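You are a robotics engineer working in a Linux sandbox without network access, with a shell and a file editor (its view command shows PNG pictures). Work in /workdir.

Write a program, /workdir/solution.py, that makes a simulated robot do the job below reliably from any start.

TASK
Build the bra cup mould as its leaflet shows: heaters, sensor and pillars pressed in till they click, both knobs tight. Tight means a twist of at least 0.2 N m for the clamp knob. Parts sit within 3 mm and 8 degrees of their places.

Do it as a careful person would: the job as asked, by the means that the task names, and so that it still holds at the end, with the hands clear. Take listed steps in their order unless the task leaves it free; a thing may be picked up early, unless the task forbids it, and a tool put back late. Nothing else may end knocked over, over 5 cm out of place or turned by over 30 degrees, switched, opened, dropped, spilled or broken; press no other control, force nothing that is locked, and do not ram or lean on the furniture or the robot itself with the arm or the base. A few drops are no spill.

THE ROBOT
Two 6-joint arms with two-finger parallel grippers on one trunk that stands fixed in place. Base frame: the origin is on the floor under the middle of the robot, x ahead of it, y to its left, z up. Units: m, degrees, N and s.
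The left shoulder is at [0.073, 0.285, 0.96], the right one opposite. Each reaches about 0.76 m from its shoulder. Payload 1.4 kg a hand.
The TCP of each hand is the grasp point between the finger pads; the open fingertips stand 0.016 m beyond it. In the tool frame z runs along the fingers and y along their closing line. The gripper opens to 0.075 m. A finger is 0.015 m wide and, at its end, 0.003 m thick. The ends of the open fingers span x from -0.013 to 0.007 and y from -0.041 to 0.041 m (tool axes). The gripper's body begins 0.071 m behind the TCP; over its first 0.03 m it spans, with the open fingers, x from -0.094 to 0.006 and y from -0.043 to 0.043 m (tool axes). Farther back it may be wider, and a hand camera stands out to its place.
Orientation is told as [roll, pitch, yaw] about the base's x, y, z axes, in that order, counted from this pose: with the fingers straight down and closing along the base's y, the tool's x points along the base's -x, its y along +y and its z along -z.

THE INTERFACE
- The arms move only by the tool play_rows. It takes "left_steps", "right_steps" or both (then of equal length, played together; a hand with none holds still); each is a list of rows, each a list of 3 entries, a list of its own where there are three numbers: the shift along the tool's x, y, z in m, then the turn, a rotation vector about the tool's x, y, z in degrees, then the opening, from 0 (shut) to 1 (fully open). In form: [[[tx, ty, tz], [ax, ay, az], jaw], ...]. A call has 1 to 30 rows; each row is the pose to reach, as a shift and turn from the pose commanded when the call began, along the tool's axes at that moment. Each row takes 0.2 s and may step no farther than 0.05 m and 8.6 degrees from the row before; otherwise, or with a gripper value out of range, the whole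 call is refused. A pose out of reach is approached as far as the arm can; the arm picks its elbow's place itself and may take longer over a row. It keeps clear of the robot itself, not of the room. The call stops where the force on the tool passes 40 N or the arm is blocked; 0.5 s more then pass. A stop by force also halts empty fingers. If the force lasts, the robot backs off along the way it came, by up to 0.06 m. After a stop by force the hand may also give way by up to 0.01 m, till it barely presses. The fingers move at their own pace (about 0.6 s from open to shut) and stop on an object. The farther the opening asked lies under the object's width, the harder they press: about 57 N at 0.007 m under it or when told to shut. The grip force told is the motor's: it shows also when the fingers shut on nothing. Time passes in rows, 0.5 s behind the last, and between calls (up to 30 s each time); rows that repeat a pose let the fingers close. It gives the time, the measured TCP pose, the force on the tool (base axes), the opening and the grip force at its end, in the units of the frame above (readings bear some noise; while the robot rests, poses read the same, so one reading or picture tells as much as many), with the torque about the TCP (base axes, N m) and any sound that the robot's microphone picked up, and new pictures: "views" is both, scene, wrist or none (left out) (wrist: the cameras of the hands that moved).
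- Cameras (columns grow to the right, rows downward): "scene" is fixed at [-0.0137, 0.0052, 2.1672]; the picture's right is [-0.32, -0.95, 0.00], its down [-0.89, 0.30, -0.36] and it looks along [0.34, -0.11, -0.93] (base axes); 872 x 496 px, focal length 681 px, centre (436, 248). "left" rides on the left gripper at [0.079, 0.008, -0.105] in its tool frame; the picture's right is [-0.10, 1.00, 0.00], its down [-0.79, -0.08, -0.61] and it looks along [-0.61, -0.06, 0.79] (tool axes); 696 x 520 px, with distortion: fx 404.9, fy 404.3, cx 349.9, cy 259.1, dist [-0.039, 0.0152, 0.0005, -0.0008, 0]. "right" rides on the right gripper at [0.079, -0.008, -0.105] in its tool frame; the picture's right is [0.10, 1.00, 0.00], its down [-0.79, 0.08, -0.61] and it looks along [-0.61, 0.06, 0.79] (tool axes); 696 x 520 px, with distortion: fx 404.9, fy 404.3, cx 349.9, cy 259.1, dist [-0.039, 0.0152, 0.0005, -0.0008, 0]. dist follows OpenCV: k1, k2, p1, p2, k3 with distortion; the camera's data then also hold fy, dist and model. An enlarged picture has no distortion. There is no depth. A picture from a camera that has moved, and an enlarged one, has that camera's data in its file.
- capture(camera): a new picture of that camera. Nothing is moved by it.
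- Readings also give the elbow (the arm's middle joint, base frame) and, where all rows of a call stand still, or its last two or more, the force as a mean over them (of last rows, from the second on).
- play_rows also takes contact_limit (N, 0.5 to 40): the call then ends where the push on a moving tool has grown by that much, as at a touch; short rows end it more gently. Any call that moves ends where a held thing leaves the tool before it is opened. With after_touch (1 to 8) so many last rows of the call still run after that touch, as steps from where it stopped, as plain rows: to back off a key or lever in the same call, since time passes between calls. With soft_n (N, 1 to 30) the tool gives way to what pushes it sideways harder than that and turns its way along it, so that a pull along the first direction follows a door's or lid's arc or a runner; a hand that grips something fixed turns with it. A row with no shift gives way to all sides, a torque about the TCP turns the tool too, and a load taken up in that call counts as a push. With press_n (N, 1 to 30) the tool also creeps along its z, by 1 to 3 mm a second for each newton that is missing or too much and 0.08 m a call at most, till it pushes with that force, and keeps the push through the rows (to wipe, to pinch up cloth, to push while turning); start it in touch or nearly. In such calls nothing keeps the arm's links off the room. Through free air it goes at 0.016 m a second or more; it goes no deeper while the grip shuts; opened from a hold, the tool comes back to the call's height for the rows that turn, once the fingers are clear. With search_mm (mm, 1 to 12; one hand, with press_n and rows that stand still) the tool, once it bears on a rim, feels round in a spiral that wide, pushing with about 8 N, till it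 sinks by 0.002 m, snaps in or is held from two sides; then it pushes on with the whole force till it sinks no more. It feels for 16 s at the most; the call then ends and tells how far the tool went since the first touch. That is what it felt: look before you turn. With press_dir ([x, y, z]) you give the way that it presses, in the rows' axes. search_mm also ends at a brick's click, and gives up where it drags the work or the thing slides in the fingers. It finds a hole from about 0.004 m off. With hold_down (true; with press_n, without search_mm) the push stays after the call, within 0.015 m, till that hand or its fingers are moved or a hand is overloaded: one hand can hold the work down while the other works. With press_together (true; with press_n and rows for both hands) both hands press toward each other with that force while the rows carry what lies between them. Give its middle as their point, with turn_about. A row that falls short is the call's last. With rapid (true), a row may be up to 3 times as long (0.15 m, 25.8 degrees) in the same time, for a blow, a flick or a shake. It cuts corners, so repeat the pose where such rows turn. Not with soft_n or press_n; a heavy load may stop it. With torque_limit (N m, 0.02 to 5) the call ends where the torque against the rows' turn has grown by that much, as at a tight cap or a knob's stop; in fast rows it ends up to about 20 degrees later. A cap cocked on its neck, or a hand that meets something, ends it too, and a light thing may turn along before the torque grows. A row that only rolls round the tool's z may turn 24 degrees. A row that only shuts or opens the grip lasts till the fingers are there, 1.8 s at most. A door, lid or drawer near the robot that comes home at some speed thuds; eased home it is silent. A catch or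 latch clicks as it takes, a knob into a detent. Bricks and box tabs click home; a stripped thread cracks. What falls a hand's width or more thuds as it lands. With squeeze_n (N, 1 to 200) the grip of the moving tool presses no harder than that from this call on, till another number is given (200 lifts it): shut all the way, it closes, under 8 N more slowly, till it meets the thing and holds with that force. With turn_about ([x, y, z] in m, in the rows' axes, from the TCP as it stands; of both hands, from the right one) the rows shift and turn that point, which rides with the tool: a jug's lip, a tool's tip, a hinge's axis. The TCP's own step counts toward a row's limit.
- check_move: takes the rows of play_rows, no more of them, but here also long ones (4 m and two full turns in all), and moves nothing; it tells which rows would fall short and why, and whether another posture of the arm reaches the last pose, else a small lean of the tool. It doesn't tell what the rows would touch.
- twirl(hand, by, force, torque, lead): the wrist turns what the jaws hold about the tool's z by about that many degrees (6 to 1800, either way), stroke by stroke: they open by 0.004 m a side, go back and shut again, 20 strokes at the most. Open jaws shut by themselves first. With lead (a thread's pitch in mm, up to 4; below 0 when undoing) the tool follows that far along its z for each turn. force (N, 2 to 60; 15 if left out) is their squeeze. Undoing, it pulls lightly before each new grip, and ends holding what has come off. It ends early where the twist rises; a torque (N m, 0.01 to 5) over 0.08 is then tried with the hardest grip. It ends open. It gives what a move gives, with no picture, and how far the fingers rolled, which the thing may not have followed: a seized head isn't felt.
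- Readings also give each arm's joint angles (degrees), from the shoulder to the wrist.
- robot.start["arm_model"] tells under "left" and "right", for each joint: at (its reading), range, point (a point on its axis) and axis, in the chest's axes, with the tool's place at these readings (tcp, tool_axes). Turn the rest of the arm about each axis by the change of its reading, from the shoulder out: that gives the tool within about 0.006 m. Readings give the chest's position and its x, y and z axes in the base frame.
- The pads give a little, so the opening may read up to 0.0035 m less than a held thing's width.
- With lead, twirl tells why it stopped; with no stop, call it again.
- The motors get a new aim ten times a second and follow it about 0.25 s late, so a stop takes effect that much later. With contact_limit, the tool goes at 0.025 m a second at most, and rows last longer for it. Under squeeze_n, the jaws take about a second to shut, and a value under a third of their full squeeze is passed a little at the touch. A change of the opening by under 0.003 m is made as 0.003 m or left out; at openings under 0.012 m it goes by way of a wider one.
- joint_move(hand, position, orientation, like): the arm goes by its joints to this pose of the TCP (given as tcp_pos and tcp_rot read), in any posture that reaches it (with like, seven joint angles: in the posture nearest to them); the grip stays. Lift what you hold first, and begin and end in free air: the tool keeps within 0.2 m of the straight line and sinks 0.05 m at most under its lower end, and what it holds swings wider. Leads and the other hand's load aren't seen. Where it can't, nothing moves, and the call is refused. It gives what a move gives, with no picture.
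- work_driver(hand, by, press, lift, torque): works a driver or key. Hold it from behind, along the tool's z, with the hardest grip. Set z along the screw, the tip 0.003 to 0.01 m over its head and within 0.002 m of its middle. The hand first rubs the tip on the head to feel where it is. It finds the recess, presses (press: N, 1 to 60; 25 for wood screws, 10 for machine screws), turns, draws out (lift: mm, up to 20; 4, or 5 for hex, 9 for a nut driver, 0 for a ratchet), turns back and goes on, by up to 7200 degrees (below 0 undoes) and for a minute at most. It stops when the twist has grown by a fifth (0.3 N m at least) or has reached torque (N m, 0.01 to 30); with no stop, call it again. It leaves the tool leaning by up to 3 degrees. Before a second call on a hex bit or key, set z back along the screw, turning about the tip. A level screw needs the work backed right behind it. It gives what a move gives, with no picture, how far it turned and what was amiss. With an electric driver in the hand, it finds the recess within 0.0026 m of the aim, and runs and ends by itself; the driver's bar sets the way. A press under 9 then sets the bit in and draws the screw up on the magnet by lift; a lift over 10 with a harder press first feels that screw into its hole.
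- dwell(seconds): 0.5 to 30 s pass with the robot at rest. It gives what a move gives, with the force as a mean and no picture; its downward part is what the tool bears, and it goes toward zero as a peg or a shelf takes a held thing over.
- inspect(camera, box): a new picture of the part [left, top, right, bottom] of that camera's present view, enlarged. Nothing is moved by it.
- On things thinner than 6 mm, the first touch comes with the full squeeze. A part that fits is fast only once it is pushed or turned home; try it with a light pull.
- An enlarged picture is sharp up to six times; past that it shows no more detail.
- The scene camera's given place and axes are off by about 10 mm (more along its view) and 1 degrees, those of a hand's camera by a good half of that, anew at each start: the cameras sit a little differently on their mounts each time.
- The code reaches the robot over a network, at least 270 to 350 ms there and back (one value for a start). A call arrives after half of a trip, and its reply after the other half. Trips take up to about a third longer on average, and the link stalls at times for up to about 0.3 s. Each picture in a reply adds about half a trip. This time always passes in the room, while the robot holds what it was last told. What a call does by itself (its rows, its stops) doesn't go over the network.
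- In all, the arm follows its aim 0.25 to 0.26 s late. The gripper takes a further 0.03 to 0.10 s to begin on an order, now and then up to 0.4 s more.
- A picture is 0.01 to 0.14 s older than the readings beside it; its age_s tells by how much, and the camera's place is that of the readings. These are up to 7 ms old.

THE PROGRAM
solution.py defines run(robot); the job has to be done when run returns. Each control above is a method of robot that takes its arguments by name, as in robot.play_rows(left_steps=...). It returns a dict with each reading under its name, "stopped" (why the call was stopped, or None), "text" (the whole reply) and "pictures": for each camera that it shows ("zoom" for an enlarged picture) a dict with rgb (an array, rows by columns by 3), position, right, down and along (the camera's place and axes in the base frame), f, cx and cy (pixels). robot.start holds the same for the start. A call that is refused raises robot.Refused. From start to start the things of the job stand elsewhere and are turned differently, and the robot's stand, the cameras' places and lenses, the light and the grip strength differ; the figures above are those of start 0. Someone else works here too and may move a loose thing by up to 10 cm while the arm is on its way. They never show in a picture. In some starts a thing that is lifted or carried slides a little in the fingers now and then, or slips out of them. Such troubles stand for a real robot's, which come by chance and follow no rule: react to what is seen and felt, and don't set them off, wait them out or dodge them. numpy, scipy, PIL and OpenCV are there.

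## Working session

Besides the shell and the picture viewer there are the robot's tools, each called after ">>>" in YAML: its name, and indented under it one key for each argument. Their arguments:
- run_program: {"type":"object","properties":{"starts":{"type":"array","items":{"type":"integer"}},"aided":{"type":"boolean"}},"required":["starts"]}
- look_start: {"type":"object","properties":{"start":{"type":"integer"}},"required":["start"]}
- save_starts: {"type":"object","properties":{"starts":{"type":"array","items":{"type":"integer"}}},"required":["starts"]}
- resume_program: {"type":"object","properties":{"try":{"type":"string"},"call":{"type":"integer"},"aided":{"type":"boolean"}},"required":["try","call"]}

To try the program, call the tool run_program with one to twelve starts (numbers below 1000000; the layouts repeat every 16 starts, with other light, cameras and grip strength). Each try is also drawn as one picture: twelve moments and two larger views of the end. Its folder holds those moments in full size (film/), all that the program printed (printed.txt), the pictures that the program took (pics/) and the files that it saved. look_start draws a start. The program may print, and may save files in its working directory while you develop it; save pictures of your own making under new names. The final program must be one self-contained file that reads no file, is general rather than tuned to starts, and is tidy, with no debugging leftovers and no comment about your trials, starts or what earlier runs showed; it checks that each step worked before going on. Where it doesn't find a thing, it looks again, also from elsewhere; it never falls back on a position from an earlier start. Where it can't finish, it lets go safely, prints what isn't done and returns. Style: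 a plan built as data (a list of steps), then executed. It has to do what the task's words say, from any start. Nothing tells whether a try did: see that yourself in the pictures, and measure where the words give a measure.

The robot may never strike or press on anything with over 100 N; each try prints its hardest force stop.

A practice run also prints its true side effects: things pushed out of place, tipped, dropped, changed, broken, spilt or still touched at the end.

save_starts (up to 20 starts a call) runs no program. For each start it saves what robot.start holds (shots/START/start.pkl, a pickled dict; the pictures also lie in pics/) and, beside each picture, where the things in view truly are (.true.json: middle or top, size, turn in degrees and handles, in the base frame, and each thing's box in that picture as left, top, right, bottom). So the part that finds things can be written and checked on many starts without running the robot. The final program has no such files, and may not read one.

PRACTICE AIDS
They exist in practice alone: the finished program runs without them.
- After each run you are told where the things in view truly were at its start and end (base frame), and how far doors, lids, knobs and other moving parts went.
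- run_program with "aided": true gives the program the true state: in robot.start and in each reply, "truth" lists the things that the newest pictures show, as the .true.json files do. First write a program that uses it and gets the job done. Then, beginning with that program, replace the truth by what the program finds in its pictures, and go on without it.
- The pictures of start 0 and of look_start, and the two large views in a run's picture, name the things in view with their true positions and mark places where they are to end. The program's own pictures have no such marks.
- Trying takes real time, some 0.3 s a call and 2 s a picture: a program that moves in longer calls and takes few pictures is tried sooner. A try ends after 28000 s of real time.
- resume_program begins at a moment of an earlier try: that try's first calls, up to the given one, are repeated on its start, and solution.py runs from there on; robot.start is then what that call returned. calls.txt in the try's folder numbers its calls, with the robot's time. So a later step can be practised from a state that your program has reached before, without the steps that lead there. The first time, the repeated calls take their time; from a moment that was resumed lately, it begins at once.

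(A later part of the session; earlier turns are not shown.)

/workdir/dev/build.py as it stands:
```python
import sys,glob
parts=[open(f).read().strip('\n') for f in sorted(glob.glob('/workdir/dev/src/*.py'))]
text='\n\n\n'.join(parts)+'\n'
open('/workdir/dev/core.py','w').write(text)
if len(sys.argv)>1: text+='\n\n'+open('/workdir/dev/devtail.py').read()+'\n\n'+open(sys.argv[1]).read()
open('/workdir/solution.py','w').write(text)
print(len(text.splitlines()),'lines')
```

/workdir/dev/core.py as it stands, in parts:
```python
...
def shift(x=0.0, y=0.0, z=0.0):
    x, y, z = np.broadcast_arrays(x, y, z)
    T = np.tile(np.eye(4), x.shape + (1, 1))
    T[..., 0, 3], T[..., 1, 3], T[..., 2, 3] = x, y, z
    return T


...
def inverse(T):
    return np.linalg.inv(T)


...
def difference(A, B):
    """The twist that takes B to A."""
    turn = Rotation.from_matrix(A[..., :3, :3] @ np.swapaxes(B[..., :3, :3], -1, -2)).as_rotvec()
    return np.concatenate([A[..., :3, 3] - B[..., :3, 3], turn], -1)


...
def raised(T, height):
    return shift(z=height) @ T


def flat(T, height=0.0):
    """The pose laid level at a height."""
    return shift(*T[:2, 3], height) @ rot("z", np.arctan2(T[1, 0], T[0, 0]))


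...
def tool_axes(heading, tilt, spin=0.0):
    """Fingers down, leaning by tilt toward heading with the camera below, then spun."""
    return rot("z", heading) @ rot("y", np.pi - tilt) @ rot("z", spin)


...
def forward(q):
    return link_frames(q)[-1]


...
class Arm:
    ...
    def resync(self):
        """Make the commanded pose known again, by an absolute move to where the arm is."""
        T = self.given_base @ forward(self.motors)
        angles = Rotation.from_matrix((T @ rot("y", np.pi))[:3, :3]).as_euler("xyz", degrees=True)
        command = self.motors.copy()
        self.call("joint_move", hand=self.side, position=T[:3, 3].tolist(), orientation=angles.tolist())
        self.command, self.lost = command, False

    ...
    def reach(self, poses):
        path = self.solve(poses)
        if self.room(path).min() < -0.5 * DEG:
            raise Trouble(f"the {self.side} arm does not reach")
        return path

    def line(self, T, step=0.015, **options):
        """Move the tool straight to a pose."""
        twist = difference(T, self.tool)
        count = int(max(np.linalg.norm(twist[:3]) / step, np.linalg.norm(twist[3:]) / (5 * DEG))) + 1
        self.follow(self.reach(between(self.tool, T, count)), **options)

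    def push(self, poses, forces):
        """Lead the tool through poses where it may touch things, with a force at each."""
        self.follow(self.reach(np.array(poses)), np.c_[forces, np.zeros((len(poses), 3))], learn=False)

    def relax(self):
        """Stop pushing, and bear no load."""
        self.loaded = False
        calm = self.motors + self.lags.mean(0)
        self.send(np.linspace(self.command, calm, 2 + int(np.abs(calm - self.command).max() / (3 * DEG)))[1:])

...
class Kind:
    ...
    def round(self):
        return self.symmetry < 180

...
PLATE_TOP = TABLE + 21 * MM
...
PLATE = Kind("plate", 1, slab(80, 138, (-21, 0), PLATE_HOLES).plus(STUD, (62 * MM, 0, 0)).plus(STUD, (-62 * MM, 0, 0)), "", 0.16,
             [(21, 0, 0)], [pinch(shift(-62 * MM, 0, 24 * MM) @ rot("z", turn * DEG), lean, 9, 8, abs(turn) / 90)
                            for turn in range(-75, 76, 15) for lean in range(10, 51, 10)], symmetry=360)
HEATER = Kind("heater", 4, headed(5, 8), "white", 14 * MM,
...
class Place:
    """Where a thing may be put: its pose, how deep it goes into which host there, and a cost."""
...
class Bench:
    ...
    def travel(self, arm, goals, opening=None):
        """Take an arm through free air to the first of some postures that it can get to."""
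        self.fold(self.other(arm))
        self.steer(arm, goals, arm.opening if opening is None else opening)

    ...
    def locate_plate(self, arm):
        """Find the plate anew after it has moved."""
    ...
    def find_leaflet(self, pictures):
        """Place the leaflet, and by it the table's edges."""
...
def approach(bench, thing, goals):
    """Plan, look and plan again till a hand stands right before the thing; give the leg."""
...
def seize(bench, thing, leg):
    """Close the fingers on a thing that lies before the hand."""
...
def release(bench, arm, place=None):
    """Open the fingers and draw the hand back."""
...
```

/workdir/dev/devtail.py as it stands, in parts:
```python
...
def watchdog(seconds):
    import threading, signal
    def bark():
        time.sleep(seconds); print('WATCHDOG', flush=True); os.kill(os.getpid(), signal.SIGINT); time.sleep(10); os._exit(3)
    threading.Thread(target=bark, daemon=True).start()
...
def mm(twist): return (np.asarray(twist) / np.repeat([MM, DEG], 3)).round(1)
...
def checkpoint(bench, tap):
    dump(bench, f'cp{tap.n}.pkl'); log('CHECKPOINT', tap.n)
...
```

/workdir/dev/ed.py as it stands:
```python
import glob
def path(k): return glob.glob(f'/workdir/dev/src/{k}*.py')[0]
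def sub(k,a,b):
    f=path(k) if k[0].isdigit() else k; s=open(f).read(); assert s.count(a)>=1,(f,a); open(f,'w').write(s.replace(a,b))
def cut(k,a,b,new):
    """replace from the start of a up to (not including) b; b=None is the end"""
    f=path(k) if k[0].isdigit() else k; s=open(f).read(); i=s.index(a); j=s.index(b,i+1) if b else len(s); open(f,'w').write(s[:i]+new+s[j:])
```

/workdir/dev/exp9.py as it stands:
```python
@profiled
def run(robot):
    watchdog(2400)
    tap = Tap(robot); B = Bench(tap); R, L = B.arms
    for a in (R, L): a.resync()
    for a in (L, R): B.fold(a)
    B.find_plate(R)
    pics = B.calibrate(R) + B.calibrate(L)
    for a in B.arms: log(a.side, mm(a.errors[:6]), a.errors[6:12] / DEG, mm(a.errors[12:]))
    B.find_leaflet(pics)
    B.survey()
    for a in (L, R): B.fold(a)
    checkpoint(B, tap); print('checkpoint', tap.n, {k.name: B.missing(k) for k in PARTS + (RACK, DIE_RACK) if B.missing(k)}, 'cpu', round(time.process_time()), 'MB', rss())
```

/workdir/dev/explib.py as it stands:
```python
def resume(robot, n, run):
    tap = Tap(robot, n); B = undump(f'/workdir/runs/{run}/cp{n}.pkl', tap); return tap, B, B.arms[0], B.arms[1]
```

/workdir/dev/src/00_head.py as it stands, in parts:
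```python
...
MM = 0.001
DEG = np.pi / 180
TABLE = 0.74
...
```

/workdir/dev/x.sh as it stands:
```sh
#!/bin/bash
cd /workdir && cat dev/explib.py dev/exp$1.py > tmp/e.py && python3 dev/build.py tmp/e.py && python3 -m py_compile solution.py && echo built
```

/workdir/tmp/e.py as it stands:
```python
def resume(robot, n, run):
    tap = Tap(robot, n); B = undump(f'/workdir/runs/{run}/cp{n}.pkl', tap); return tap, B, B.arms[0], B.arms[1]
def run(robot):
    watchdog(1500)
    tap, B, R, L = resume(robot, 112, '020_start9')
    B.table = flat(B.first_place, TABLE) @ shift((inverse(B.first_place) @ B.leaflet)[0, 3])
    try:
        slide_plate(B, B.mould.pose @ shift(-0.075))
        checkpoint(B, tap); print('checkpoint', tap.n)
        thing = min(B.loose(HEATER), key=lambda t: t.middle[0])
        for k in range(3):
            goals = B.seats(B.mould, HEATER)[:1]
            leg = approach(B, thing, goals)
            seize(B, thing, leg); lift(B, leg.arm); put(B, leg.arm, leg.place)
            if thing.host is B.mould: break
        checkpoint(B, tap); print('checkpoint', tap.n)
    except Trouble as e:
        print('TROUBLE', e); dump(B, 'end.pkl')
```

>>> resume_program:
  try: "020_start9"
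  call: 112
  aided: true

```text
start 9: the program ran to its end; ended at 367 s after 12 calls; force stops 0; side effects: cm base is still touched; picture: runs/022_start9/film.png
truly, at the start (base frame, m): die spring middle [0.448, -0.502, 0.763], turned 6.0 degrees; die spring middle [0.424, -0.321, 0.763], turned 25.0 degrees; die spring middle [0.752, -0.446, 0.763], turned 146.0 degrees; die spring middle [0.415, -0.66, 0.763], turned 41.0 degrees; cup die middle [0.405, 0.244, 0.77], turned -40.0 degrees; cup die middle [0.469, 0.091, 0.78], turned -94.0 degrees; clamp frame middle [0.637, 0.13, 0.766], turned -95.0 degrees; guide pillar middle [0.67, -0.374, 0.787], turned -89.0 degrees; guide pillar middle [0.671, -0.424, 0.787], turned -89.0 degrees; guide pillar middle [0.672, -0.474, 0.787], turned -89.0 degrees; guide pillar middle [0.673, -0.524, 0.787], turned -89.0 degrees; heater cartridge middle [0.449, -0.46, 0.748], turned 72.0 degrees; heater cartridge middle [0.527, -0.561, 0.748], turned -63.0 degrees; heater cartridge middle [0.434, -0.599, 0.748], turned -152.0 degrees; heater cartridge middle [0.721, -0.385, 0.748], turned 158.0 degrees; heat sensor middle [0.515, -0.478, 0.746], turned -20.0 degrees
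truly, at the end (base frame, m): die spring middle [0.448, -0.502, 0.763], turned 6.0 degrees; die spring middle [0.424, -0.321, 0.763], turned 25.0 degrees; die spring middle [0.752, -0.446, 0.763], turned 146.0 degrees; die spring middle [0.415, -0.66, 0.763], turned 41.0 degrees; cup die middle [0.405, 0.244, 0.77], turned -40.0 degrees; cup die middle [0.469, 0.091, 0.78], turned -94.0 degrees; clamp frame middle [0.637, 0.13, 0.766], turned -95.0 degrees; guide pillar middle [0.67, -0.374, 0.787], turned -89.0 degrees; guide pillar middle [0.671, -0.424, 0.787], turned -89.0 degrees; guide pillar middle [0.672, -0.474, 0.787], turned -89.0 degrees; guide pillar middle [0.673, -0.524, 0.787], turned -89.0 degrees; heater cartridge middle [0.449, -0.46, 0.748], turned 72.0 degrees; heater cartridge middle [0.527, -0.561, 0.748], turned -63.0 degrees; heater cartridge middle [0.434, -0.599, 0.748], turned -152.0 degrees; heater cartridge middle [0.721, -0.385, 0.748], turned 158.0 degrees; heat sensor middle [0.515, -0.478, 0.746], turned -20.0 degrees
TROUBLE the right arm was stopped: stopped in row 13 (right hand): the arm was blocked; the commanded pose is now the measured one
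```

```bash
cd /workdir && cut -c1-330 runs/022_start9/log.txt; ls runs/022_start9/film
```

```text
plan plate 2.6 2 [(0, 'r', np.int64(25), np.float64(0.1)), (np.int64(1), 'r', np.int64(25), np.float64(0.0))]
   #113 t344.5 play_rows r n25 p[0.4885, -0.2308, 0.976] F[-0.9, -0.6, 0.2] w0.075 g0.1 
   #114 capture {'camera': 'right'}
host plate 0.86 452 [-0.4 -0.3  0.3 -0.1 -0.1 -0.2]
   #115 t347.8 play_rows r n9 p[0.5148, -0.1837, 0.8456] F[-0.9, -0.8, 0.1] w0.024 g0.0 
   #116 capture {'camera': 'right'}
host plate 0.89 500 [ 0.9  0.1 -0.3  0.   0.1  0.1]
   #117 t349.7 play_rows r n2 p[0.5229, -0.1864, 0.8175] F[-0.4, 0.7, 1.2] w0.024 g0.1 
   #118 t350.8 play_rows r n1 p[0.523, -0.1877, 0.8168] F[-4.3, -0.8, 0.5] w0.024 g0.1 
   #119 t351.8 play_rows r n1 p[0.5262, -0.1859, 0.8208] F[-2.4, 0.3, 0.2] w0.024 g0.0 
   #120 t353.8 play_rows r n5 p[0.5291, -0.1887, 0.7942] F[-2.9, -0.4, 0.1] w0.024 g0.1 
seize plate right miss [-0.7 -1.1 -0.4 -0.  -0.1  0.1] tilt 10
   #121 t355.1 play_rows r n1 p[0.5285, -0.1873, 0.7925] F[1.6, 1.0, 1.9] w0.0078 g53.0 
slide 6 [-74.96   0.05   0.  ]
   #122 t359.1 play_rows r n16 p[0.5043, -0.1855, 0.7912] F[17.2, 0.8, -6.9] w0.0078 g52.7 
slide 9 [-58.26   1.68   0.  ]
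   #123 t363.0 play_rows r n15 p[0.4911, -0.186, 0.7916] F[17.1, 0.9, -0.4] w0.0078 g53.6 
slide 12 [-46.35   1.87   0.  ]
   #124 t366.9 play_rows r n13 p[0.4818, -0.1864, 0.7921] F[-1.4, -0.3, 5.5] w0.0078 g52.9 stopped in row 13 (right hand): the arm was blocked; the commanded pose is now the measured one
00_0s.png
01_21s.png
02_43s.png
03_75s.png
04_92s.png
05_113s.png
06_138s.png
07_167s.png
08_209s.png
09_266s.png
10_328s.png
11_367s.png
```

```bash
cd /workdir && grep -h "blocked" runs/0*/log.txt | cut -c1-200 | head; cat > dev/exp10.py <<'E'
def dev(arm):
    return 'dev', mm(difference(forward(arm.command), forward(arm.motors))), (arm.command-arm.motors)/DEG, arm.reply['right_wrist_force']
def run(robot):
    watchdog(900)
    tap, B, R, L = resume(robot, 112, '020_start9')
    B.table = flat(B.first_place, TABLE) @ shift((inverse(B.first_place) @ B.leaflet)[0, 3])
    plate = B.mould; goal = plate.pose @ shift(-0.1)
    leg = approach(B, plate, [Place(goal)]); seize(B, plate, leg); checkpoint(B, tap)
    T0 = R.tool
    for f in range(8, 40, 3):
        try:
            here = shift((R.tool - T0)[0, 3]) @ T0
            R.push([shift(-0.004 * k) @ here for k in (1, 2, 3, 4)], np.outer([f] * 4, -X))
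        except Trouble as e:
            print(e); break
        print(f, round((R.tool - T0)[0, 3] / MM), *dev(R))
        if (R.tool - T0)[0, 3] < -0.09: break
    if R.lost: R.resync()
    release(B, R); plate.pose = flat(plate.pose, PLATE_TOP); B.locate_plate(R); checkpoint(B, tap)
    T = plate.pose @ shift(0.02, -0.02, 0.0165) @ tool_axes(0.3, 15 * DEG)
    B.travel(R, [R.reach(raised(T, 0.07))], 0.0); R.line(raised(T, 0.003))
    for f in range(10, 44, 5):
        try: R.push([T] * 3, np.outer([f - 3, f, f], -Z))
        except Trouble as e:
            print(e); break
        print(f, mm(difference(R.tool, T)), *dev(R))
    if R.lost: R.resync()
    R.relax(); R.line(raised(T, 0.07))
E
dev/x.sh 10
```

```text
   #41 t110.0 play_rows l n18 p[0.4101, 0.2934, 1.0361] F[0.5, 0.1, -0.4] w0.0751 g0.0 stopped in row 12 (left hand): the arm was blocked; the commanded pose is now the measured one {'the left forearm
   #71 t190.3 play_rows l n20 p[0.4304, 0.3128, 0.9634] F[1.4, 0.4, 0.6] w0.075 g0.0 stopped in row 15 (left hand): the arm was blocked (forearm on something outside); the commanded pose is now the me
   #42 t106.8 play_rows l n18 p[0.3975, 0.2963, 1.0454] F[0.5, -0.7, 0.3] w0.075 g0.1 stopped in row 13 (left hand): the arm was blocked (forearm on something outside); the commanded pose is now the m
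   #67 t178.3 play_rows l n18 p[0.3898, 0.3784, 0.9443] F[0.9, 0.0, 0.6] w0.0751 g0.0 stopped in row 11 (left hand): the arm was blocked; the commanded pose is now the measured one {'the left forearm 
   #124 t366.9 play_rows r n13 p[0.4818, -0.1864, 0.7921] F[-1.4, -0.3, 5.5] w0.0078 g52.9 stopped in row 13 (right hand): the arm was blocked; the commanded pose is now the measured one
1831 lines
built
```

>>> resume_program:
  try: "020_start9"
  call: 112
  aided: true

```text
start 9: the program crashed; ended at 371 s after 19 calls; force stops 0; side effects: none; picture: runs/023_start9/film.png
truly, at the start (base frame, m): die spring middle [0.448, -0.502, 0.763], turned 6.0 degrees; die spring middle [0.424, -0.321, 0.763], turned 25.0 degrees; die spring middle [0.752, -0.446, 0.763], turned 146.0 degrees; die spring middle [0.415, -0.66, 0.763], turned 41.0 degrees; cup die middle [0.405, 0.244, 0.77], turned -40.0 degrees; cup die middle [0.469, 0.091, 0.78], turned -94.0 degrees; clamp frame middle [0.637, 0.13, 0.766], turned -95.0 degrees; guide pillar middle [0.67, -0.374, 0.787], turned -89.0 degrees; guide pillar middle [0.671, -0.424, 0.787], turned -89.0 degrees; guide pillar middle [0.672, -0.474, 0.787], turned -89.0 degrees; guide pillar middle [0.673, -0.524, 0.787], turned -89.0 degrees; heater cartridge middle [0.449, -0.46, 0.748], turned 72.0 degrees; heater cartridge middle [0.527, -0.561, 0.748], turned -63.0 degrees; heater cartridge middle [0.434, -0.599, 0.748], turned -152.0 degrees; heater cartridge middle [0.721, -0.385, 0.748], turned 158.0 degrees; heat sensor middle [0.515, -0.478, 0.746], turned -20.0 degrees
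truly, at the end (base frame, m): die spring middle [0.448, -0.502, 0.763], turned 6.0 degrees; die spring middle [0.424, -0.321, 0.763], turned 25.0 degrees; die spring middle [0.752, -0.446, 0.763], turned 146.0 degrees; die spring middle [0.415, -0.66, 0.763], turned 41.0 degrees; cup die middle [0.405, 0.244, 0.77], turned -40.0 degrees; cup die middle [0.469, 0.091, 0.78], turned -94.0 degrees; clamp frame middle [0.637, 0.13, 0.766], turned -95.0 degrees; guide pillar middle [0.67, -0.374, 0.787], turned -89.0 degrees; guide pillar middle [0.671, -0.424, 0.787], turned -89.0 degrees; guide pillar middle [0.672, -0.474, 0.787], turned -89.0 degrees; guide pillar middle [0.673, -0.524, 0.787], turned -89.0 degrees; heater cartridge middle [0.449, -0.46, 0.748], turned 72.0 degrees; heater cartridge middle [0.527, -0.561, 0.748], turned -63.0 degrees; heater cartridge middle [0.434, -0.599, 0.748], turned -152.0 degrees; heater cartridge middle [0.721, -0.385, 0.748], turned 158.0 degrees; heat sensor middle [0.515, -0.478, 0.746], turned -20.0 degrees
8 1 dev [-72.6  -2.5  -1.2  -1.6  16.4   0.8] [ 1.01  0.33  1.79 14.2  -2.4   0.37] [13.9, 0.6, -0.8]
11 1 dev [-94.2  -2.3   0.8  -1.6  21.4   1.1] [ 1.32  0.5   2.82 17.84 -3.63  0.15] [16.0, 1.0, -1.1]
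14 1 dev [-115.1   -4.9    4.    -2.3   26.3    0.9] [ 1.49  0.63  4.1  21.36 -4.22  0.35] [19.6, 0.8, -2.2]
the right arm was stopped: stopped in row 4 (right hand): the arm was blocked; the commanded pose is now the measured one
Traceback (most recent call last):
  File "solution.py", line 1824, in run
    B.travel(R, [R.reach(raised(T, 0.07))], 0.0); R.line(raised(T, 0.003))
                 ~~~~~~~^^^^^^^^^^^^^^^^^
  File "solution.py", line 675, in reach
    raise Trouble(f"the {self.side} arm does not reach")
<run_path>.Trouble: the right arm does not reach
```

```bash
cd /workdir && grep -A12 "^seize" runs/023_start9/log.txt | cut -c1-250; cat > tmp/ed1.py <<'E'
import sys; sys.path[:0]=['/workdir/dev']
from ed import *
sub('40','''lean, 9, 8, abs(turn) / 90)
                            for turn in range(-75, 76, 15) for lean in range(10, 51, 10)]''','''lean, 9, 8, abs(turn) / 45 - lean / 30)
                            for turn in range(-60, 61, 15) for lean in range(10, 51, 10)]''')
sub('dev/exp10.py','range(8, 40, 3)','list(range(6, 14, 2))+[14]*8')
sub('dev/exp10.py','np.outer([f] * 4, -X)','[-f * X + min(0.7 * f, 9) * Z] * 4')
sub('dev/exp10.py','tool_axes(0.3, 15 * DEG)','tool_axes(0.3, 30 * DEG)')
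E
python3 tmp/ed1.py; dev/x.sh 10
```

```text
seize plate right miss [ 1.5 -1.  -0.   0.   0.3  0.1] tilt 10
   #121 t355.1 play_rows r n1 p[0.5277, -0.1872, 0.7942] F[0.5, 1.1, 2.1] w0.0078 g53.2 
CHECKPOINT 121
   #122 t357.0 play_rows r n5 p[0.522, -0.1841, 0.7944] F[13.9, 0.6, -0.8] w0.0078 g53.0 
   #123 t358.6 play_rows r n4 p[0.521, -0.1842, 0.7941] F[16.0, 1.0, -1.1] w0.0078 g53.1 
   #124 t360.3 play_rows r n4 p[0.5196, -0.1839, 0.794] F[19.6, 0.8, -2.2] w0.0078 g52.9 
   #125 t362.5 play_rows r n4 p[0.5231, -0.1841, 0.7941] F[1.5, 0.5, 4.2] w0.0078 g52.7 stopped in row 4 (right hand): the arm was blocked; the commanded pose is now the measured one
   #126 t363.5 joint_move r n0 p[0.5238, -0.1851, 0.7942] F[-1.0, -0.2, -0.1] w0.0076 g53.1 
   #127 t364.6 play_rows r n1 p[0.5239, -0.1849, 0.7945] F[1.7, 0.5, -0.4] w0.0076 g52.8 
   #128 t365.9 play_rows r n1 p[0.5235, -0.1856, 0.7943] F[-1.4, -0.2, 0.7] w0.0236 g0.0 
   #129 t368.1 play_rows r n7 p[0.5132, -0.1826, 0.8469] F[-2.1, -0.9, -1.1] w0.0236 g0.0 
   #130 t370.2 play_rows r n6 p[0.4959, -0.1963, 0.931] F[0.9, 0.8, -0.8] w0.0748 g0.0 
   #131 capture {'camera': 'right'}
1831 lines
built
```

>>> resume_program:
  try: "020_start9"
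  call: 112
  aided: true

```text
start 9: the program ran to its end; ended at 405 s after 38 calls; force stops 0; side effects: cm base was pushed out of place; picture: runs/024_start9/film.png
truly, at the start (base frame, m): die spring middle [0.448, -0.502, 0.763], turned 6.0 degrees; die spring middle [0.424, -0.321, 0.763], turned 25.0 degrees; die spring middle [0.752, -0.446, 0.763], turned 146.0 degrees; die spring middle [0.415, -0.66, 0.763], turned 41.0 degrees; cup die middle [0.405, 0.244, 0.77], turned -40.0 degrees; cup die middle [0.469, 0.091, 0.78], turned -94.0 degrees; clamp frame middle [0.637, 0.13, 0.766], turned -95.0 degrees; guide pillar middle [0.67, -0.374, 0.787], turned -89.0 degrees; guide pillar middle [0.671, -0.424, 0.787], turned -89.0 degrees; guide pillar middle [0.672, -0.474, 0.787], turned -89.0 degrees; guide pillar middle [0.673, -0.524, 0.787], turned -89.0 degrees; heater cartridge middle [0.449, -0.46, 0.748], turned 72.0 degrees; heater cartridge middle [0.527, -0.561, 0.748], turned -63.0 degrees; heater cartridge middle [0.434, -0.599, 0.748], turned -152.0 degrees; heater cartridge middle [0.721, -0.385, 0.748], turned 158.0 degrees; heat sensor middle [0.515, -0.478, 0.746], turned -20.0 degrees
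truly, at the end (base frame, m): die spring middle [0.448, -0.502, 0.763], turned 6.0 degrees; die spring middle [0.401, -0.321, 0.763], turned 18.0 degrees; die spring middle [0.752, -0.446, 0.763], turned 146.0 degrees; die spring middle [0.415, -0.66, 0.763], turned 41.0 degrees; cup die middle [0.405, 0.244, 0.77], turned -40.0 degrees; cup die middle [0.469, 0.091, 0.78], turned -94.0 degrees; clamp frame middle [0.637, 0.13, 0.766], turned -95.0 degrees; guide pillar middle [0.67, -0.374, 0.787], turned -89.0 degrees; guide pillar middle [0.671, -0.424, 0.787], turned -89.0 degrees; guide pillar middle [0.672, -0.474, 0.787], turned -89.0 degrees; guide pillar middle [0.673, -0.524, 0.787], turned -89.0 degrees; heater cartridge middle [0.449, -0.46, 0.748], turned 72.0 degrees; heater cartridge middle [0.527, -0.561, 0.748], turned -63.0 degrees; heater cartridge middle [0.434, -0.599, 0.748], turned -152.0 degrees; heater cartridge middle [0.721, -0.385, 0.748], turned 158.0 degrees; heat sensor middle [0.515, -0.478, 0.746], turned -20.0 degrees
6 1 dev [-35.8   2.1  -2.3  -0.9   6.6   1.1] [ 1.19 -3.04  2.1   7.66 -0.85  0.75] [16.8, 2.6, -5.4]
8 -2 dev [-40.4   2.5  -5.   -1.    7.5   1.6] [ 1.32 -2.92  2.38  8.1  -1.19  0.51] [15.9, 0.3, -4.6]
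10 -10 dev [-42.2   2.4  -6.7  -1.2   8.7   2.1] [ 1.29 -2.44  1.53  9.58 -1.66  0.18] [15.5, 2.1, -4.9]
12 -20 dev [-47.4   1.3  -9.5  -1.4   9.7   2.4] [ 1.33 -2.33  1.82 10.19 -1.98 -0.  ] [15.7, 1.3, -5.1]
14 -34 dev [-56.6  -0.7 -15.2  -1.9  11.3   2.6] [ 1.55 -2.    2.6  10.71 -2.08  0.05] [14.0, -0.3, -1.0]
14 -47 dev [-56.7  -1.7 -16.3  -2.   11.3   2.4] [ 1.58 -1.81  2.6  10.57 -1.97  0.18] [14.5, -0.3, -2.1]
14 -61 dev [-57.3  -2.7 -17.   -2.   11.9   2.6] [ 1.46 -1.65  2.19 11.32 -2.39  0.12] [13.6, -0.1, -2.0]
14 -74 dev [-58.5  -3.5 -18.   -2.3  11.9   2.5] [ 1.63 -1.6   2.39 11.2  -2.21  0.29] [14.7, 0.0, -2.1]
14 -86 dev [-59.9  -4.7 -18.7  -2.2  12.2   2.9] [ 1.52 -1.68  2.59 11.24 -2.73  0.01] [14.0, -0.8, -2.4]
14 -99 dev [-59.4  -5.4 -19.5  -2.3  12.1   2.7] [ 1.57 -1.45  2.54 11.02 -2.64  0.2 ] [14.6, -0.6, -3.5]
10 [-3.3 -0.3  0.5 -0.1  0.7 -0.2] dev [-35.8  -8.3 -38.6  -1.3   8.6  -0.6] [-0.31  4.23  1.14  3.27 -0.09  0.32] [-1.6, -0.4, 11.6]
15 [-2.  -0.2  1.8  0.1  0.8 -0.2] dev [-59.  -13.4 -54.4  -2.8  12.9   0.1] [-0.21  5.74  2.61  4.87  0.3  -0.46] [-1.3, 0.2, 17.7]
20 [-4.5 -1.5  0.5  0.   1.2 -0.2] dev [-87.  -20.  -68.5  -4.4  18.   -0.1] [-0.13  7.39  4.26  6.91  1.08 -0.38] [-1.8, 0.8, 24.6]
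25 [-6.  -2.1 -3.4 -0.4  1.6 -0.3] dev [-109.9  -21.5  -74.8   -5.2   22.3    0.5] [ 0.34  8.53  5.2   9.13  0.85 -0.37] [-1.8, -1.6, 30.1]
30 [-5.6 -2.  -3.  -0.4  1.4 -0.3] dev [-127.2  -23.7  -75.2   -5.4   25.7    0.6] [ 0.33  8.69  6.02 11.58  0.4  -0.38] [1.2, -0.7, 26.7]
35 [-5.  -2.3 -2.1 -0.5  1.  -0.3] dev [-151.7  -28.5  -82.    -6.4   30.7    0.5] [ 0.33 10.47  6.71 14.2   0.41 -0.3 ] [1.7, -0.6, 32.5]
the right arm was stopped: stopped in row 3 (right hand): the arm was blocked (hand on something outside); the commanded pose is now the measured one
```

```bash
cd /workdir
python3 - <<'E'
import sys; sys.path[:0]=['/workdir/dev']
from ed import *
sub('dev/exp9.py',"    B.find_leaflet(pics)\n","    B.find_leaflet(pics); del pics\n")
sub('dev/exp9.py',"@profiled\n","")
E
dev/x.sh 9
```

```text
1815 lines
built
```

>>> run_program:
  starts: [0,1,4,5,7,8,9]
  aided: true

```text
start 0: the program ran to its end; ended at 389 s after 122 calls; force stops 0; side effects: none; picture: runs/025_start0/film.png
truly, at the start (base frame, m): die spring middle [0.323, -0.084, 0.763], turned 53.0 degrees; die spring middle [0.608, -0.129, 0.763], turned -62.0 degrees; die spring middle [0.396, -0.47, 0.763], turned -11.0 degrees; die spring middle [0.476, -0.676, 0.763], turned 38.0 degrees; cup die middle [0.377, 0.274, 0.769], turned -96.0 degrees; cup die middle [0.336, 0.057, 0.77], turned -179.0 degrees; clamp frame middle [0.55, 0.125, 0.766], turned -90.0 degrees; guide pillar middle [0.573, -0.387, 0.787], turned -100.0 degrees; guide pillar middle [0.565, -0.436, 0.787], turned -100.0 degrees; guide pillar middle [0.557, -0.486, 0.787], turned -100.0 degrees; guide pillar middle [0.548, -0.535, 0.787], turned -100.0 degrees; heater cartridge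 middle [0.3, -0.511, 0.748], turned -29.0 degrees; heater cartridge middle [0.377, -0.376, 0.748], turned 174.0 degrees; heater cartridge middle [0.748, -0.465, 0.748], turned -130.0 degrees; heater cartridge middle [0.678, -0.613, 0.748], turned 131.0 degrees; heat sensor middle [0.703, -0.492, 0.746], turned 175.0 degrees
truly, at the end (base frame, m): die spring middle [0.323, -0.084, 0.763], turned 53.0 degrees; die spring middle [0.608, -0.129, 0.763], turned -62.0 degrees; die spring middle [0.396, -0.47, 0.763], turned -11.0 degrees; die spring middle [0.476, -0.676, 0.763], turned 38.0 degrees; cup die middle [0.377, 0.274, 0.769], turned -96.0 degrees; cup die middle [0.336, 0.057, 0.77], turned -179.0 degrees; clamp frame middle [0.55, 0.125, 0.766], turned -90.0 degrees; guide pillar middle [0.573, -0.387, 0.787], turned -100.0 degrees; guide pillar middle [0.565, -0.436, 0.787], turned -100.0 degrees; guide pillar middle [0.557, -0.486, 0.787], turned -100.0 degrees; guide pillar middle [0.548, -0.535, 0.787], turned -100.0 degrees; heater cartridge middle [0.377, -0.376, 0.748], turned 174.0 degrees; heater cartridge middle [0.748, -0.465, 0.748], turned -130.0 degrees; heater cartridge middle [0.678, -0.613, 0.748], turned 131.0 degrees; heat sensor middle [0.703, -0.492, 0.746], turned 175.0 degrees; clamp knob middle [0.355, -0.235, 0.747], turned 21.0 degrees
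checkpoint 122 {} cpu 50 MB 462

start 1: the program ran to its end; ended at 653 s after 210 calls; force stops 0; side effects: none; picture: runs/025_start1/film.png
truly, at the start (base frame, m): die spring middle [0.42, -0.038, 0.763], turned -19.0 degrees; die spring middle [0.358, 0.065, 0.763], turned 41.0 degrees; die spring middle [0.65, -0.038, 0.763], turned 116.0 degrees; die spring middle [0.44, -0.189, 0.763], turned 126.0 degrees; cup die middle [0.443, 0.443, 0.78], turned -83.0 degrees; cup die middle [0.383, 0.288, 0.77], turned -37.0 degrees; clamp frame middle [0.605, 0.425, 0.766], turned 91.0 degrees; guide pillar middle [0.619, -0.176, 0.787], turned -97.0 degrees; guide pillar middle [0.614, -0.225, 0.787], turned -97.0 degrees; guide pillar middle [0.608, -0.275, 0.787], turned -97.0 degrees; guide pillar middle [0.602, -0.325, 0.787], turned -97.0 degrees; heater cartridge middle [0.598, -0.464, 0.748], turned 153.0 degrees; heater cartridge middle [0.409, 0.018, 0.748], turned -94.0 degrees; heater cartridge middle [0.437, -0.347, 0.748], turned 166.0 degrees; heater cartridge middle [0.482, -0.447, 0.748], turned 16.0 degrees; heat sensor middle [0.391, -0.146, 0.746], turned -62.0 degrees
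truly, at the end (base frame, m): die spring middle [0.42, -0.038, 0.763], turned -19.0 degrees; die spring middle [0.358, 0.065, 0.763], turned 41.0 degrees; die spring middle [0.65, -0.038, 0.763], turned 116.0 degrees; die spring middle [0.44, -0.189, 0.763], turned 126.0 degrees; cup die middle [0.443, 0.443, 0.78], turned -83.0 degrees; cup die middle [0.383, 0.288, 0.77], turned -37.0 degrees; clamp frame middle [0.605, 0.425, 0.766], turned 91.0 degrees; guide pillar middle [0.619, -0.176, 0.787], turned -97.0 degrees; guide pillar middle [0.614, -0.225, 0.787], turned -97.0 degrees; guide pillar middle [0.608, -0.275, 0.787], turned -97.0 degrees; guide pillar middle [0.602, -0.325, 0.787], turned -97.0 degrees; heater cartridge middle [0.598, -0.464, 0.748], turned 153.0 degrees; heater cartridge middle [0.409, 0.018, 0.748], turned -94.0 degrees; heater cartridge middle [0.437, -0.347, 0.748], turned 166.0 degrees; heater cartridge middle [0.482, -0.447, 0.748], turned 16.0 degrees; heat sensor middle [0.391, -0.146, 0.746], turned -62.0 degrees
checkpoint 210 {'frame': 1} cpu 65 MB 493

start 4: the program ran to its end; ended at 360 s after 114 calls; force stops 0; side effects: none; picture: runs/025_start4/film.png
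truly, at the start (base frame, m): die spring middle [0.439, 0.056, 0.763], turned -74.0 degrees; die spring middle [0.415, -0.511, 0.763], turned 80.0 degrees; die spring middle [0.395, -0.224, 0.763], turned 32.0 degrees; die spring middle [0.421, -0.344, 0.763], turned 166.0 degrees; cup die middle [0.491, 0.339, 0.78], turned -102.0 degrees; cup die middle [0.463, 0.202, 0.78], turned -102.0 degrees; clamp frame middle [0.65, 0.275, 0.766], turned -90.0 degrees; guide pillar middle [0.687, -0.231, 0.787], turned -101.0 degrees; guide pillar middle [0.678, -0.28, 0.787], turned -101.0 degrees; guide pillar middle [0.668, -0.329, 0.787], turned -101.0 degrees; guide pillar middle [0.658, -0.379, 0.787], turned -101.0 degrees; heater cartridge middle [0.422, -0.017, 0.748], turned 154.0 degrees; heater cartridge middle [0.505, -0.429, 0.748], turned -115.0 degrees; heater cartridge middle [0.471, -0.341, 0.748], turned -44.0 degrees; heater cartridge middle [0.462, -0.282, 0.748], turned 67.0 degrees; heat sensor middle [0.525, -0.52, 0.746], turned -85.0 degrees
truly, at the end (base frame, m): die spring middle [0.439, 0.056, 0.763], turned -74.0 degrees; die spring middle [0.415, -0.511, 0.763], turned 80.0 degrees; die spring middle [0.395, -0.224, 0.763], turned 32.0 degrees; die spring middle [0.421, -0.344, 0.763], turned 166.0 degrees; cup die middle [0.491, 0.339, 0.78], turned -102.0 degrees; cup die middle [0.463, 0.202, 0.78], turned -102.0 degrees; clamp frame middle [0.65, 0.275, 0.766], turned -90.0 degrees; guide pillar middle [0.687, -0.231, 0.787], turned -101.0 degrees; guide pillar middle [0.678, -0.28, 0.787], turned -101.0 degrees; guide pillar middle [0.668, -0.329, 0.787], turned -101.0 degrees; guide pillar middle [0.658, -0.379, 0.787], turned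 -101.0 degrees; heater cartridge middle [0.422, -0.017, 0.748], turned 154.0 degrees; heater cartridge middle [0.505, -0.429, 0.748], turned -115.0 degrees; heater cartridge middle [0.471, -0.341, 0.748], turned -44.0 degrees; heater cartridge middle [0.462, -0.282, 0.748], turned 67.0 degrees; heat sensor middle [0.525, -0.52, 0.746], turned -85.0 degrees
checkpoint 114 {'heater': np.int64(-1), 'die rack': 1} cpu 45 MB 437

start 5: the program ran to its end; ended at 529 s after 175 calls; force stops 0; side effects: none; picture: runs/025_start5/film.png
truly, at the start (base frame, m): die spring middle [0.351, -0.407, 0.763], turned 136.0 degrees; die spring middle [0.598, -0.678, 0.763], turned 114.0 degrees; die spring middle [0.369, -0.175, 0.763], turned 51.0 degrees; die spring middle [0.371, -0.499, 0.763], turned -9.0 degrees; cup die middle [0.311, 0.242, 0.77], turned 72.0 degrees; cup die middle [0.3, 0.021, 0.771], turned -23.0 degrees; clamp frame middle [0.572, 0.223, 0.765], turned 83.0 degrees; guide pillar middle [0.542, -0.405, 0.787], turned -89.0 degrees; guide pillar middle [0.542, -0.455, 0.787], turned -89.0 degrees; guide pillar middle [0.542, -0.505, 0.787], turned -89.0 degrees; guide pillar middle [0.543, -0.555, 0.787], turned -89.0 degrees; heater cartridge middle [0.409, -0.531, 0.748], turned 5.0 degrees; heater cartridge middle [0.342, -0.455, 0.748], turned 108.0 degrees; heater cartridge middle [0.333, -0.254, 0.748], turned -146.0 degrees; heater cartridge middle [0.304, -0.322, 0.748], turned -135.0 degrees; heat sensor middle [0.38, -0.64, 0.746], turned 4.0 degrees
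truly, at the end (base frame, m): die spring middle [0.351, -0.407, 0.763], turned 136.0 degrees; die spring middle [0.598, -0.678, 0.763], turned 114.0 degrees; die spring middle [0.369, -0.175, 0.763], turned 51.0 degrees; die spring middle [0.371, -0.499, 0.763], turned -9.0 degrees; cup die middle [0.311, 0.242, 0.77], turned 72.0 degrees; cup die middle [0.3, 0.021, 0.771], turned -23.0 degrees; clamp frame middle [0.572, 0.223, 0.765], turned 83.0 degrees; guide pillar middle [0.542, -0.405, 0.787], turned -89.0 degrees; guide pillar middle [0.542, -0.455, 0.787], turned -89.0 degrees; guide pillar middle [0.542, -0.505, 0.787], turned -89.0 degrees; guide pillar middle [0.543, -0.555, 0.787], turned -89.0 degrees; heater cartridge middle [0.409, -0.531, 0.748], turned 5.0 degrees; heater cartridge middle [0.342, -0.455, 0.748], turned 108.0 degrees; heater cartridge middle [0.304, -0.322, 0.748], turned -135.0 degrees; heat sensor middle [0.38, -0.64, 0.746], turned 4.0 degrees; clamp knob middle [0.356, -0.585, 0.747], turned 156.0 degrees
checkpoint 175 {} cpu 62 MB 542

start 7: the program crashed; ended at 276 s after 98 calls; force stops 0; side effects: none; picture: runs/025_start7/film.png
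truly, at the start (base frame, m): die spring middle [0.313, 0.048, 0.763], turned 141.0 degrees; die spring middle [0.405, -0.295, 0.763], turned 14.0 degrees; die spring middle [0.284, -0.163, 0.763], turned -179.0 degrees; die spring middle [0.645, -0.401, 0.763], turned -31.0 degrees; cup die middle [0.3, 0.312, 0.78], turned -91.0 degrees; cup die middle [0.298, 0.172, 0.78], turned -91.0 degrees; clamp frame middle [0.508, 0.321, 0.766], turned -3.0 degrees; guide pillar middle [0.53, -0.285, 0.787], turned -90.0 degrees; guide pillar middle [0.53, -0.335, 0.787], turned -90.0 degrees; guide pillar middle [0.53, -0.385, 0.787], turned -90.0 degrees; guide pillar middle [0.53, -0.435, 0.787], turned -90.0 degrees; heater cartridge middle [0.239, -0.182, 0.748], turned -175.0 degrees; heater cartridge middle [0.315, -0.239, 0.748], turned -28.0 degrees; heater cartridge middle [0.551, -0.144, 0.748], turned -16.0 degrees; heater cartridge middle [0.32, -0.394, 0.748], turned 114.0 degrees; heat sensor middle [0.599, -0.486, 0.746], turned -145.0 degrees
truly, at the end (base frame, m): die spring middle [0.313, 0.048, 0.763], turned 141.0 degrees; die spring middle [0.405, -0.295, 0.763], turned 14.0 degrees; die spring middle [0.284, -0.163, 0.763], turned -179.0 degrees; die spring middle [0.645, -0.401, 0.763], turned -31.0 degrees; cup die middle [0.3, 0.312, 0.78], turned -91.0 degrees; cup die middle [0.298, 0.172, 0.78], turned -91.0 degrees; clamp frame middle [0.508, 0.321, 0.766], turned -3.0 degrees; guide pillar middle [0.53, -0.285, 0.787], turned -90.0 degrees; guide pillar middle [0.53, -0.335, 0.787], turned -90.0 degrees; guide pillar middle [0.53, -0.385, 0.787], turned -90.0 degrees; guide pillar middle [0.53, -0.435, 0.787], turned -90.0 degrees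; heater cartridge middle [0.239, -0.182, 0.748], turned -175.0 degrees; heater cartridge middle [0.315, -0.239, 0.748], turned -28.0 degrees; heater cartridge middle [0.551, -0.144, 0.748], turned -16.0 degrees; heater cartridge middle [0.32, -0.394, 0.748], turned 114.0 degrees; heat sensor middle [0.599, -0.486, 0.746], turned -145.0 degrees
Traceback (most recent call last):
  File "solution.py", line 1813, in run
    B.survey()
    ~~~~~~~~^^
  File "solution.py", line 1390, in survey
    views = list(self.scan(need, 6 + 10 * again))
  File "solution.py", line 1316, in scan
    self.travel(arm, [joints for _, hand, joints in options if hand is arm], FULL_OPENING)
    ~~~~~~~~~~~^^^^^^^^^^^^^^^^^^^^^^^^^^^^^^^^^^^^^^^^^^^^^^^^^^^^^^^^^^^^^^^^^^^^^^^^^^^
  File "solution.py", line 1163, in travel
    self.steer(arm, goals, arm.opening if opening is None else opening)
    ~~~~~~~~~~^^^^^^^^^^^^^^^^^^^^^^^^^^^^^^^^^^^^^^^^^^^^^^^^^^^^^^^^^
  File "solution.py", line 1180, in steer
    return arm.follow(path)
           ~~~~~~~~~~^^^^^^
  File "solution.py", line 664, in follow
    self.send(np.array(commands), **options)
    ~~~~~~~~~^^^^^^^^^^^^^^^^^^^^^^^^^^^^^^^
  File "solution.py", line 641, in send
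    raise Trouble(f"the {self.side} arm was stopped: {self.reply['stopped'] or 'out of reach'}")
<run_path>.Trouble: the right arm was stopped: out of reach

start 8: the program ran to its end; ended at 480 s after 158 calls; force stops 0; side effects: none; picture: runs/025_start8/film.png
truly, at the start (base frame, m): die spring middle [0.658, -0.437, 0.763], turned -73.0 degrees; die spring middle [0.329, 0.086, 0.763], turned 64.0 degrees; die spring middle [0.345, -0.052, 0.763], turned -165.0 degrees; die spring middle [0.378, -0.414, 0.763], turned 5.0 degrees; cup die middle [0.295, 0.561, 0.77], turned -159.0 degrees; cup die middle [0.334, 0.222, 0.77], turned 6.0 degrees; clamp frame middle [0.533, 0.364, 0.766], turned -90.0 degrees; guide pillar middle [0.58, -0.135, 0.787], turned -90.0 degrees; guide pillar middle [0.58, -0.185, 0.787], turned -90.0 degrees; guide pillar middle [0.58, -0.235, 0.787], turned -90.0 degrees; guide pillar middle [0.58, -0.285, 0.787], turned -90.0 degrees; heater cartridge middle [0.697, -0.195, 0.748], turned -139.0 degrees; heater cartridge middle [0.62, -0.139, 0.748], turned -8.0 degrees; heater cartridge middle [0.365, -0.352, 0.748], turned 175.0 degrees; heater cartridge middle [0.43, -0.124, 0.748], turned -159.0 degrees; heat sensor middle [0.417, -0.182, 0.746], turned -110.0 degrees
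truly, at the end (base frame, m): die spring middle [0.658, -0.437, 0.763], turned -73.0 degrees; die spring middle [0.329, 0.086, 0.763], turned 64.0 degrees; die spring middle [0.345, -0.052, 0.763], turned -165.0 degrees; die spring middle [0.378, -0.414, 0.763], turned 5.0 degrees; cup die middle [0.295, 0.561, 0.77], turned -159.0 degrees; cup die middle [0.334, 0.222, 0.77], turned 6.0 degrees; clamp frame middle [0.533, 0.364, 0.766], turned -90.0 degrees; guide pillar middle [0.58, -0.135, 0.787], turned -90.0 degrees; guide pillar middle [0.58, -0.185, 0.787], turned -90.0 degrees; guide pillar middle [0.58, -0.235, 0.787], turned -90.0 degrees; guide pillar middle [0.58, -0.285, 0.787], turned -90.0 degrees; heater cartridge middle [0.697, -0.195, 0.748], turned -139.0 degrees; heater cartridge middle [0.62, -0.139, 0.748], turned -8.0 degrees; heater cartridge middle [0.365, -0.352, 0.748], turned 175.0 degrees; heater cartridge middle [0.43, -0.124, 0.748], turned -159.0 degrees; heat sensor middle [0.417, -0.182, 0.746], turned -110.0 degrees
checkpoint 158 {'die': np.int64(-1)} cpu 54 MB 466

start 9: the program ran to its end; ended at 479 s after 158 calls; force stops 0; side effects: none; picture: runs/025_start9/film.png
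truly, at the start (base frame, m): die spring middle [0.448, -0.502, 0.763], turned 6.0 degrees; die spring middle [0.424, -0.321, 0.763], turned 25.0 degrees; die spring middle [0.752, -0.446, 0.763], turned 146.0 degrees; die spring middle [0.415, -0.66, 0.763], turned 41.0 degrees; cup die middle [0.405, 0.244, 0.77], turned -40.0 degrees; cup die middle [0.469, 0.091, 0.78], turned -94.0 degrees; clamp frame middle [0.637, 0.13, 0.766], turned -95.0 degrees; guide pillar middle [0.67, -0.374, 0.787], turned -89.0 degrees; guide pillar middle [0.671, -0.424, 0.787], turned -89.0 degrees; guide pillar middle [0.672, -0.474, 0.787], turned -89.0 degrees; guide pillar middle [0.673, -0.524, 0.787], turned -89.0 degrees; heater cartridge middle [0.449, -0.46, 0.748], turned 72.0 degrees; heater cartridge middle [0.527, -0.561, 0.748], turned -63.0 degrees; heater cartridge middle [0.434, -0.599, 0.748], turned -152.0 degrees; heater cartridge middle [0.721, -0.385, 0.748], turned 158.0 degrees; heat sensor middle [0.515, -0.478, 0.746], turned -20.0 degrees
truly, at the end (base frame, m): die spring middle [0.448, -0.502, 0.763], turned 6.0 degrees; die spring middle [0.424, -0.321, 0.763], turned 25.0 degrees; die spring middle [0.752, -0.446, 0.763], turned 146.0 degrees; die spring middle [0.415, -0.66, 0.763], turned 41.0 degrees; cup die middle [0.405, 0.244, 0.77], turned -40.0 degrees; cup die middle [0.469, 0.091, 0.78], turned -94.0 degrees; clamp frame middle [0.637, 0.13, 0.766], turned -95.0 degrees; guide pillar middle [0.67, -0.374, 0.787], turned -89.0 degrees; guide pillar middle [0.671, -0.424, 0.787], turned -89.0 degrees; guide pillar middle [0.672, -0.474, 0.787], turned -89.0 degrees; guide pillar middle [0.673, -0.524, 0.787], turned -89.0 degrees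; heater cartridge middle [0.449, -0.46, 0.748], turned 72.0 degrees; heater cartridge middle [0.527, -0.561, 0.748], turned -63.0 degrees; heater cartridge middle [0.434, -0.599, 0.748], turned -152.0 degrees; heater cartridge middle [0.721, -0.385, 0.748], turned 158.0 degrees; heat sensor middle [0.515, -0.478, 0.746], turned -20.0 degrees
checkpoint 158 {} cpu 51 MB 458
```

```bash
cd /workdir
tail -2 runs/025_start7/log.txt | cut -c1-520; grep -h "^survey" runs/025_start{1,5,8,9}/log.txt | sed 's/np.float64//g; s/array//g; s/[][(),]//g; s/  */ /g; s/\. / /g' | sed "s/'pillar' 2.1 [-0-9]* [-0-9]* [-0-9]*//g; s/'//g" | cut -c1-560
```

```text
   #97 t272.4 play_rows r n27 p[0.3726, -0.0099, 0.9784] F[1.8, 1.5, 0.4] w0.0751 g0.1 
   #98 t276.1 play_rows r n15 p[0.1559, 0.0483, 0.9906] F[0.6, 1.2, -0.3] w0.0751 g0.0 right hand out of reach, approached as far as the arm can: row 14 (row 14: the arm would meet the robot's body; short by 0.016 m and 2.0 degrees)
survey 20 plate 0.0 533 8 761 rack 3.22 564 -280 761     die 3.2 435 436 783 die 3.67 376 282 771 die rack 2.44 445 368 764 spring 1.81 432 -198 763 spring 1.59 642 -48 763 spring 1.91 414 -45 763 spring 2.39 353 59 763 knob 2.08 378 -249 749 knob 2.27 416 -410 749 sensor 1.33 377 -157 746 heater 2.54 593 -465 748 heater 2.1 431 -347 748 heater 2.08 475 -463 748 heater 1.22 395 11 748 heater 0.89 535 446 748.
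survey 15 plate 0.0 533 8 761 rack 3.22 568 -279 761     die 3.2 435 436 783 die 3.67 376 282 771 die rack 2.44 445 368 763 spring 1.81 432 -198 763 spring 1.59 642 -48 763 spring 1.91 414 -45 763 spring 2.39 353 59 763 knob 2.08 378 -249 749 knob 2.27 416 -410 749 sensor 1.33 377 -157 746 heater 2.54 593 -465 748 heater 2.1 431 -347 748 heater 2.08 475 -463 748 heater 1.22 395 11 748 heater 0.89 535 446 748.
survey 11 plate 0.0 533 8 761 rack 3.22 564 -278 763     die 3.2 435 436 783 die 3.67 376 282 771 die rack 2.44 444 369 763 spring 1.81 432 -198 763 spring 1.59 642 -48 763 spring 1.91 414 -45 763 spring 2.39 353 59 763 knob 2.08 378 -249 749 knob 2.27 416 -410 749 sensor 1.33 377 -157 746 heater 2.54 593 -465 748 heater 2.1 431 -347 748 heater 2.08 475 -463 748 heater 1.22 395 11 748 heater 0.89 535 446 748.
survey 23 plate 0.0 476 -188 761 rack 2.5 492 -509 761     die 3.17 286 17 773 die 2.09 300 240 772 die rack 2.37 363 98 765 spring 2.05 356 -501 763 spring 1.49 582 -681 750 spring 2.46 336 -410 763 spring 2.1 355 -178 763 knob 2.39 445 -730 750 knob 2.01 341 -586 750 sensor 1.37 365 -650 747 heater 2.18 334 -455 748 heater 1.44 394 -541 748 heater 1.57 314 -250 748 heater 1.63 285 -320 748.
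survey 18 plate 0.0 476 -188 761 rack 2.5 492 -509 761     die 3.17 286 17 773 die 2.09 300 240 772 die rack 2.37 364 98 763 spring 2.05 356 -501 763 spring 1.49 582 -681 750 spring 2.46 336 -410 763 spring 2.1 355 -178 763 knob 2.39 445 -730 750 knob 2.01 341 -586 750 sensor 1.37 365 -650 747 heater 2.18 334 -455 748 heater 1.44 394 -541 748 heater 1.57 314 -250 748 heater 1.63 285 -320 748 frame 1.72 617 143 760.
survey 18 plate 0.0 492 66 761 rack 1.95 548 -235 762     frame 3.37 533 367 755 die 3.74 335 221 770 die 1.75 294 560 773 die 1.35 557 -81 770 die rack 3.41 351 395 761 spring 2.13 661 -437 763 spring 2.08 381 -415 763 spring 2.21 331 86 763 spring 1.53 346 -52 763 knob 2.41 302 -48 749 knob 2.34 373 150 750 sensor 1.32 411 -181 746 heater 1.93 370 -345 748 heater 1.92 695 -188 748 heater 0.81 389 -618 748 heater 1.69 428 -114 748.
survey 13 plate 0.0 492 66 761 rack 1.95 548 -235 762     frame 3.37 533 367 756 die 3.74 335 221 770 die 1.75 294 560 773 die 1.35 557 -81 770 die rack 3.41 351 395 763 spring 2.13 661 -437 763 spring 2.08 381 -415 763 spring 2.21 331 86 763 spring 1.53 346 -52 763 knob 2.41 302 -48 749 knob 2.34 373 150 750 sensor 1.32 411 -181 746 heater 1.93 370 -345 748 heater 0.81 389 -618 748 heater 1.99 430 -116 748 heater 1.06 621 -147 748 heater 2.04 693 -187 748.
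survey 14 plate 0.0 595 -187 761 rack 2.83 645 -478 755     frame 3.59 641 127 758 die 3.51 473 87 781 die 1.77 410 239 770 die rack 2.68 479 157 763 spring 2.5 418 -664 763 spring 2.22 428 -324 763 spring 2.16 448 -506 763 spring 1.9 750 -450 763 knob 2.88 443 -393 749 knob 1.79 377 -508 750 sensor 0.92 516 -486 746 heater 2.15 462 -464 748 heater 1.59 521 -570 748 heater 1.85 431 -595 748 heater 1.65 727 -382 748.
survey 19 plate 0.0 595 -187 761 rack 2.83 640 -477 762     frame 3.59 642 127 758 die 3.51 473 87 781 die 1.77 410 239 770 die rack 2.68 478 158 763 spring 2.5 418 -664 763 spring 2.22 428 -324 763 spring 2.16 448 -506 763 spring 1.9 750 -450 763 knob 2.88 443 -393 749 knob 1.79 377 -508 750 heater 2.15 462 -464 748 heater 1.59 521 -570 748 heater 1.85 431 -595 748 heater 1.65 727 -382 748 sensor 1.18 516 -488 746.
```

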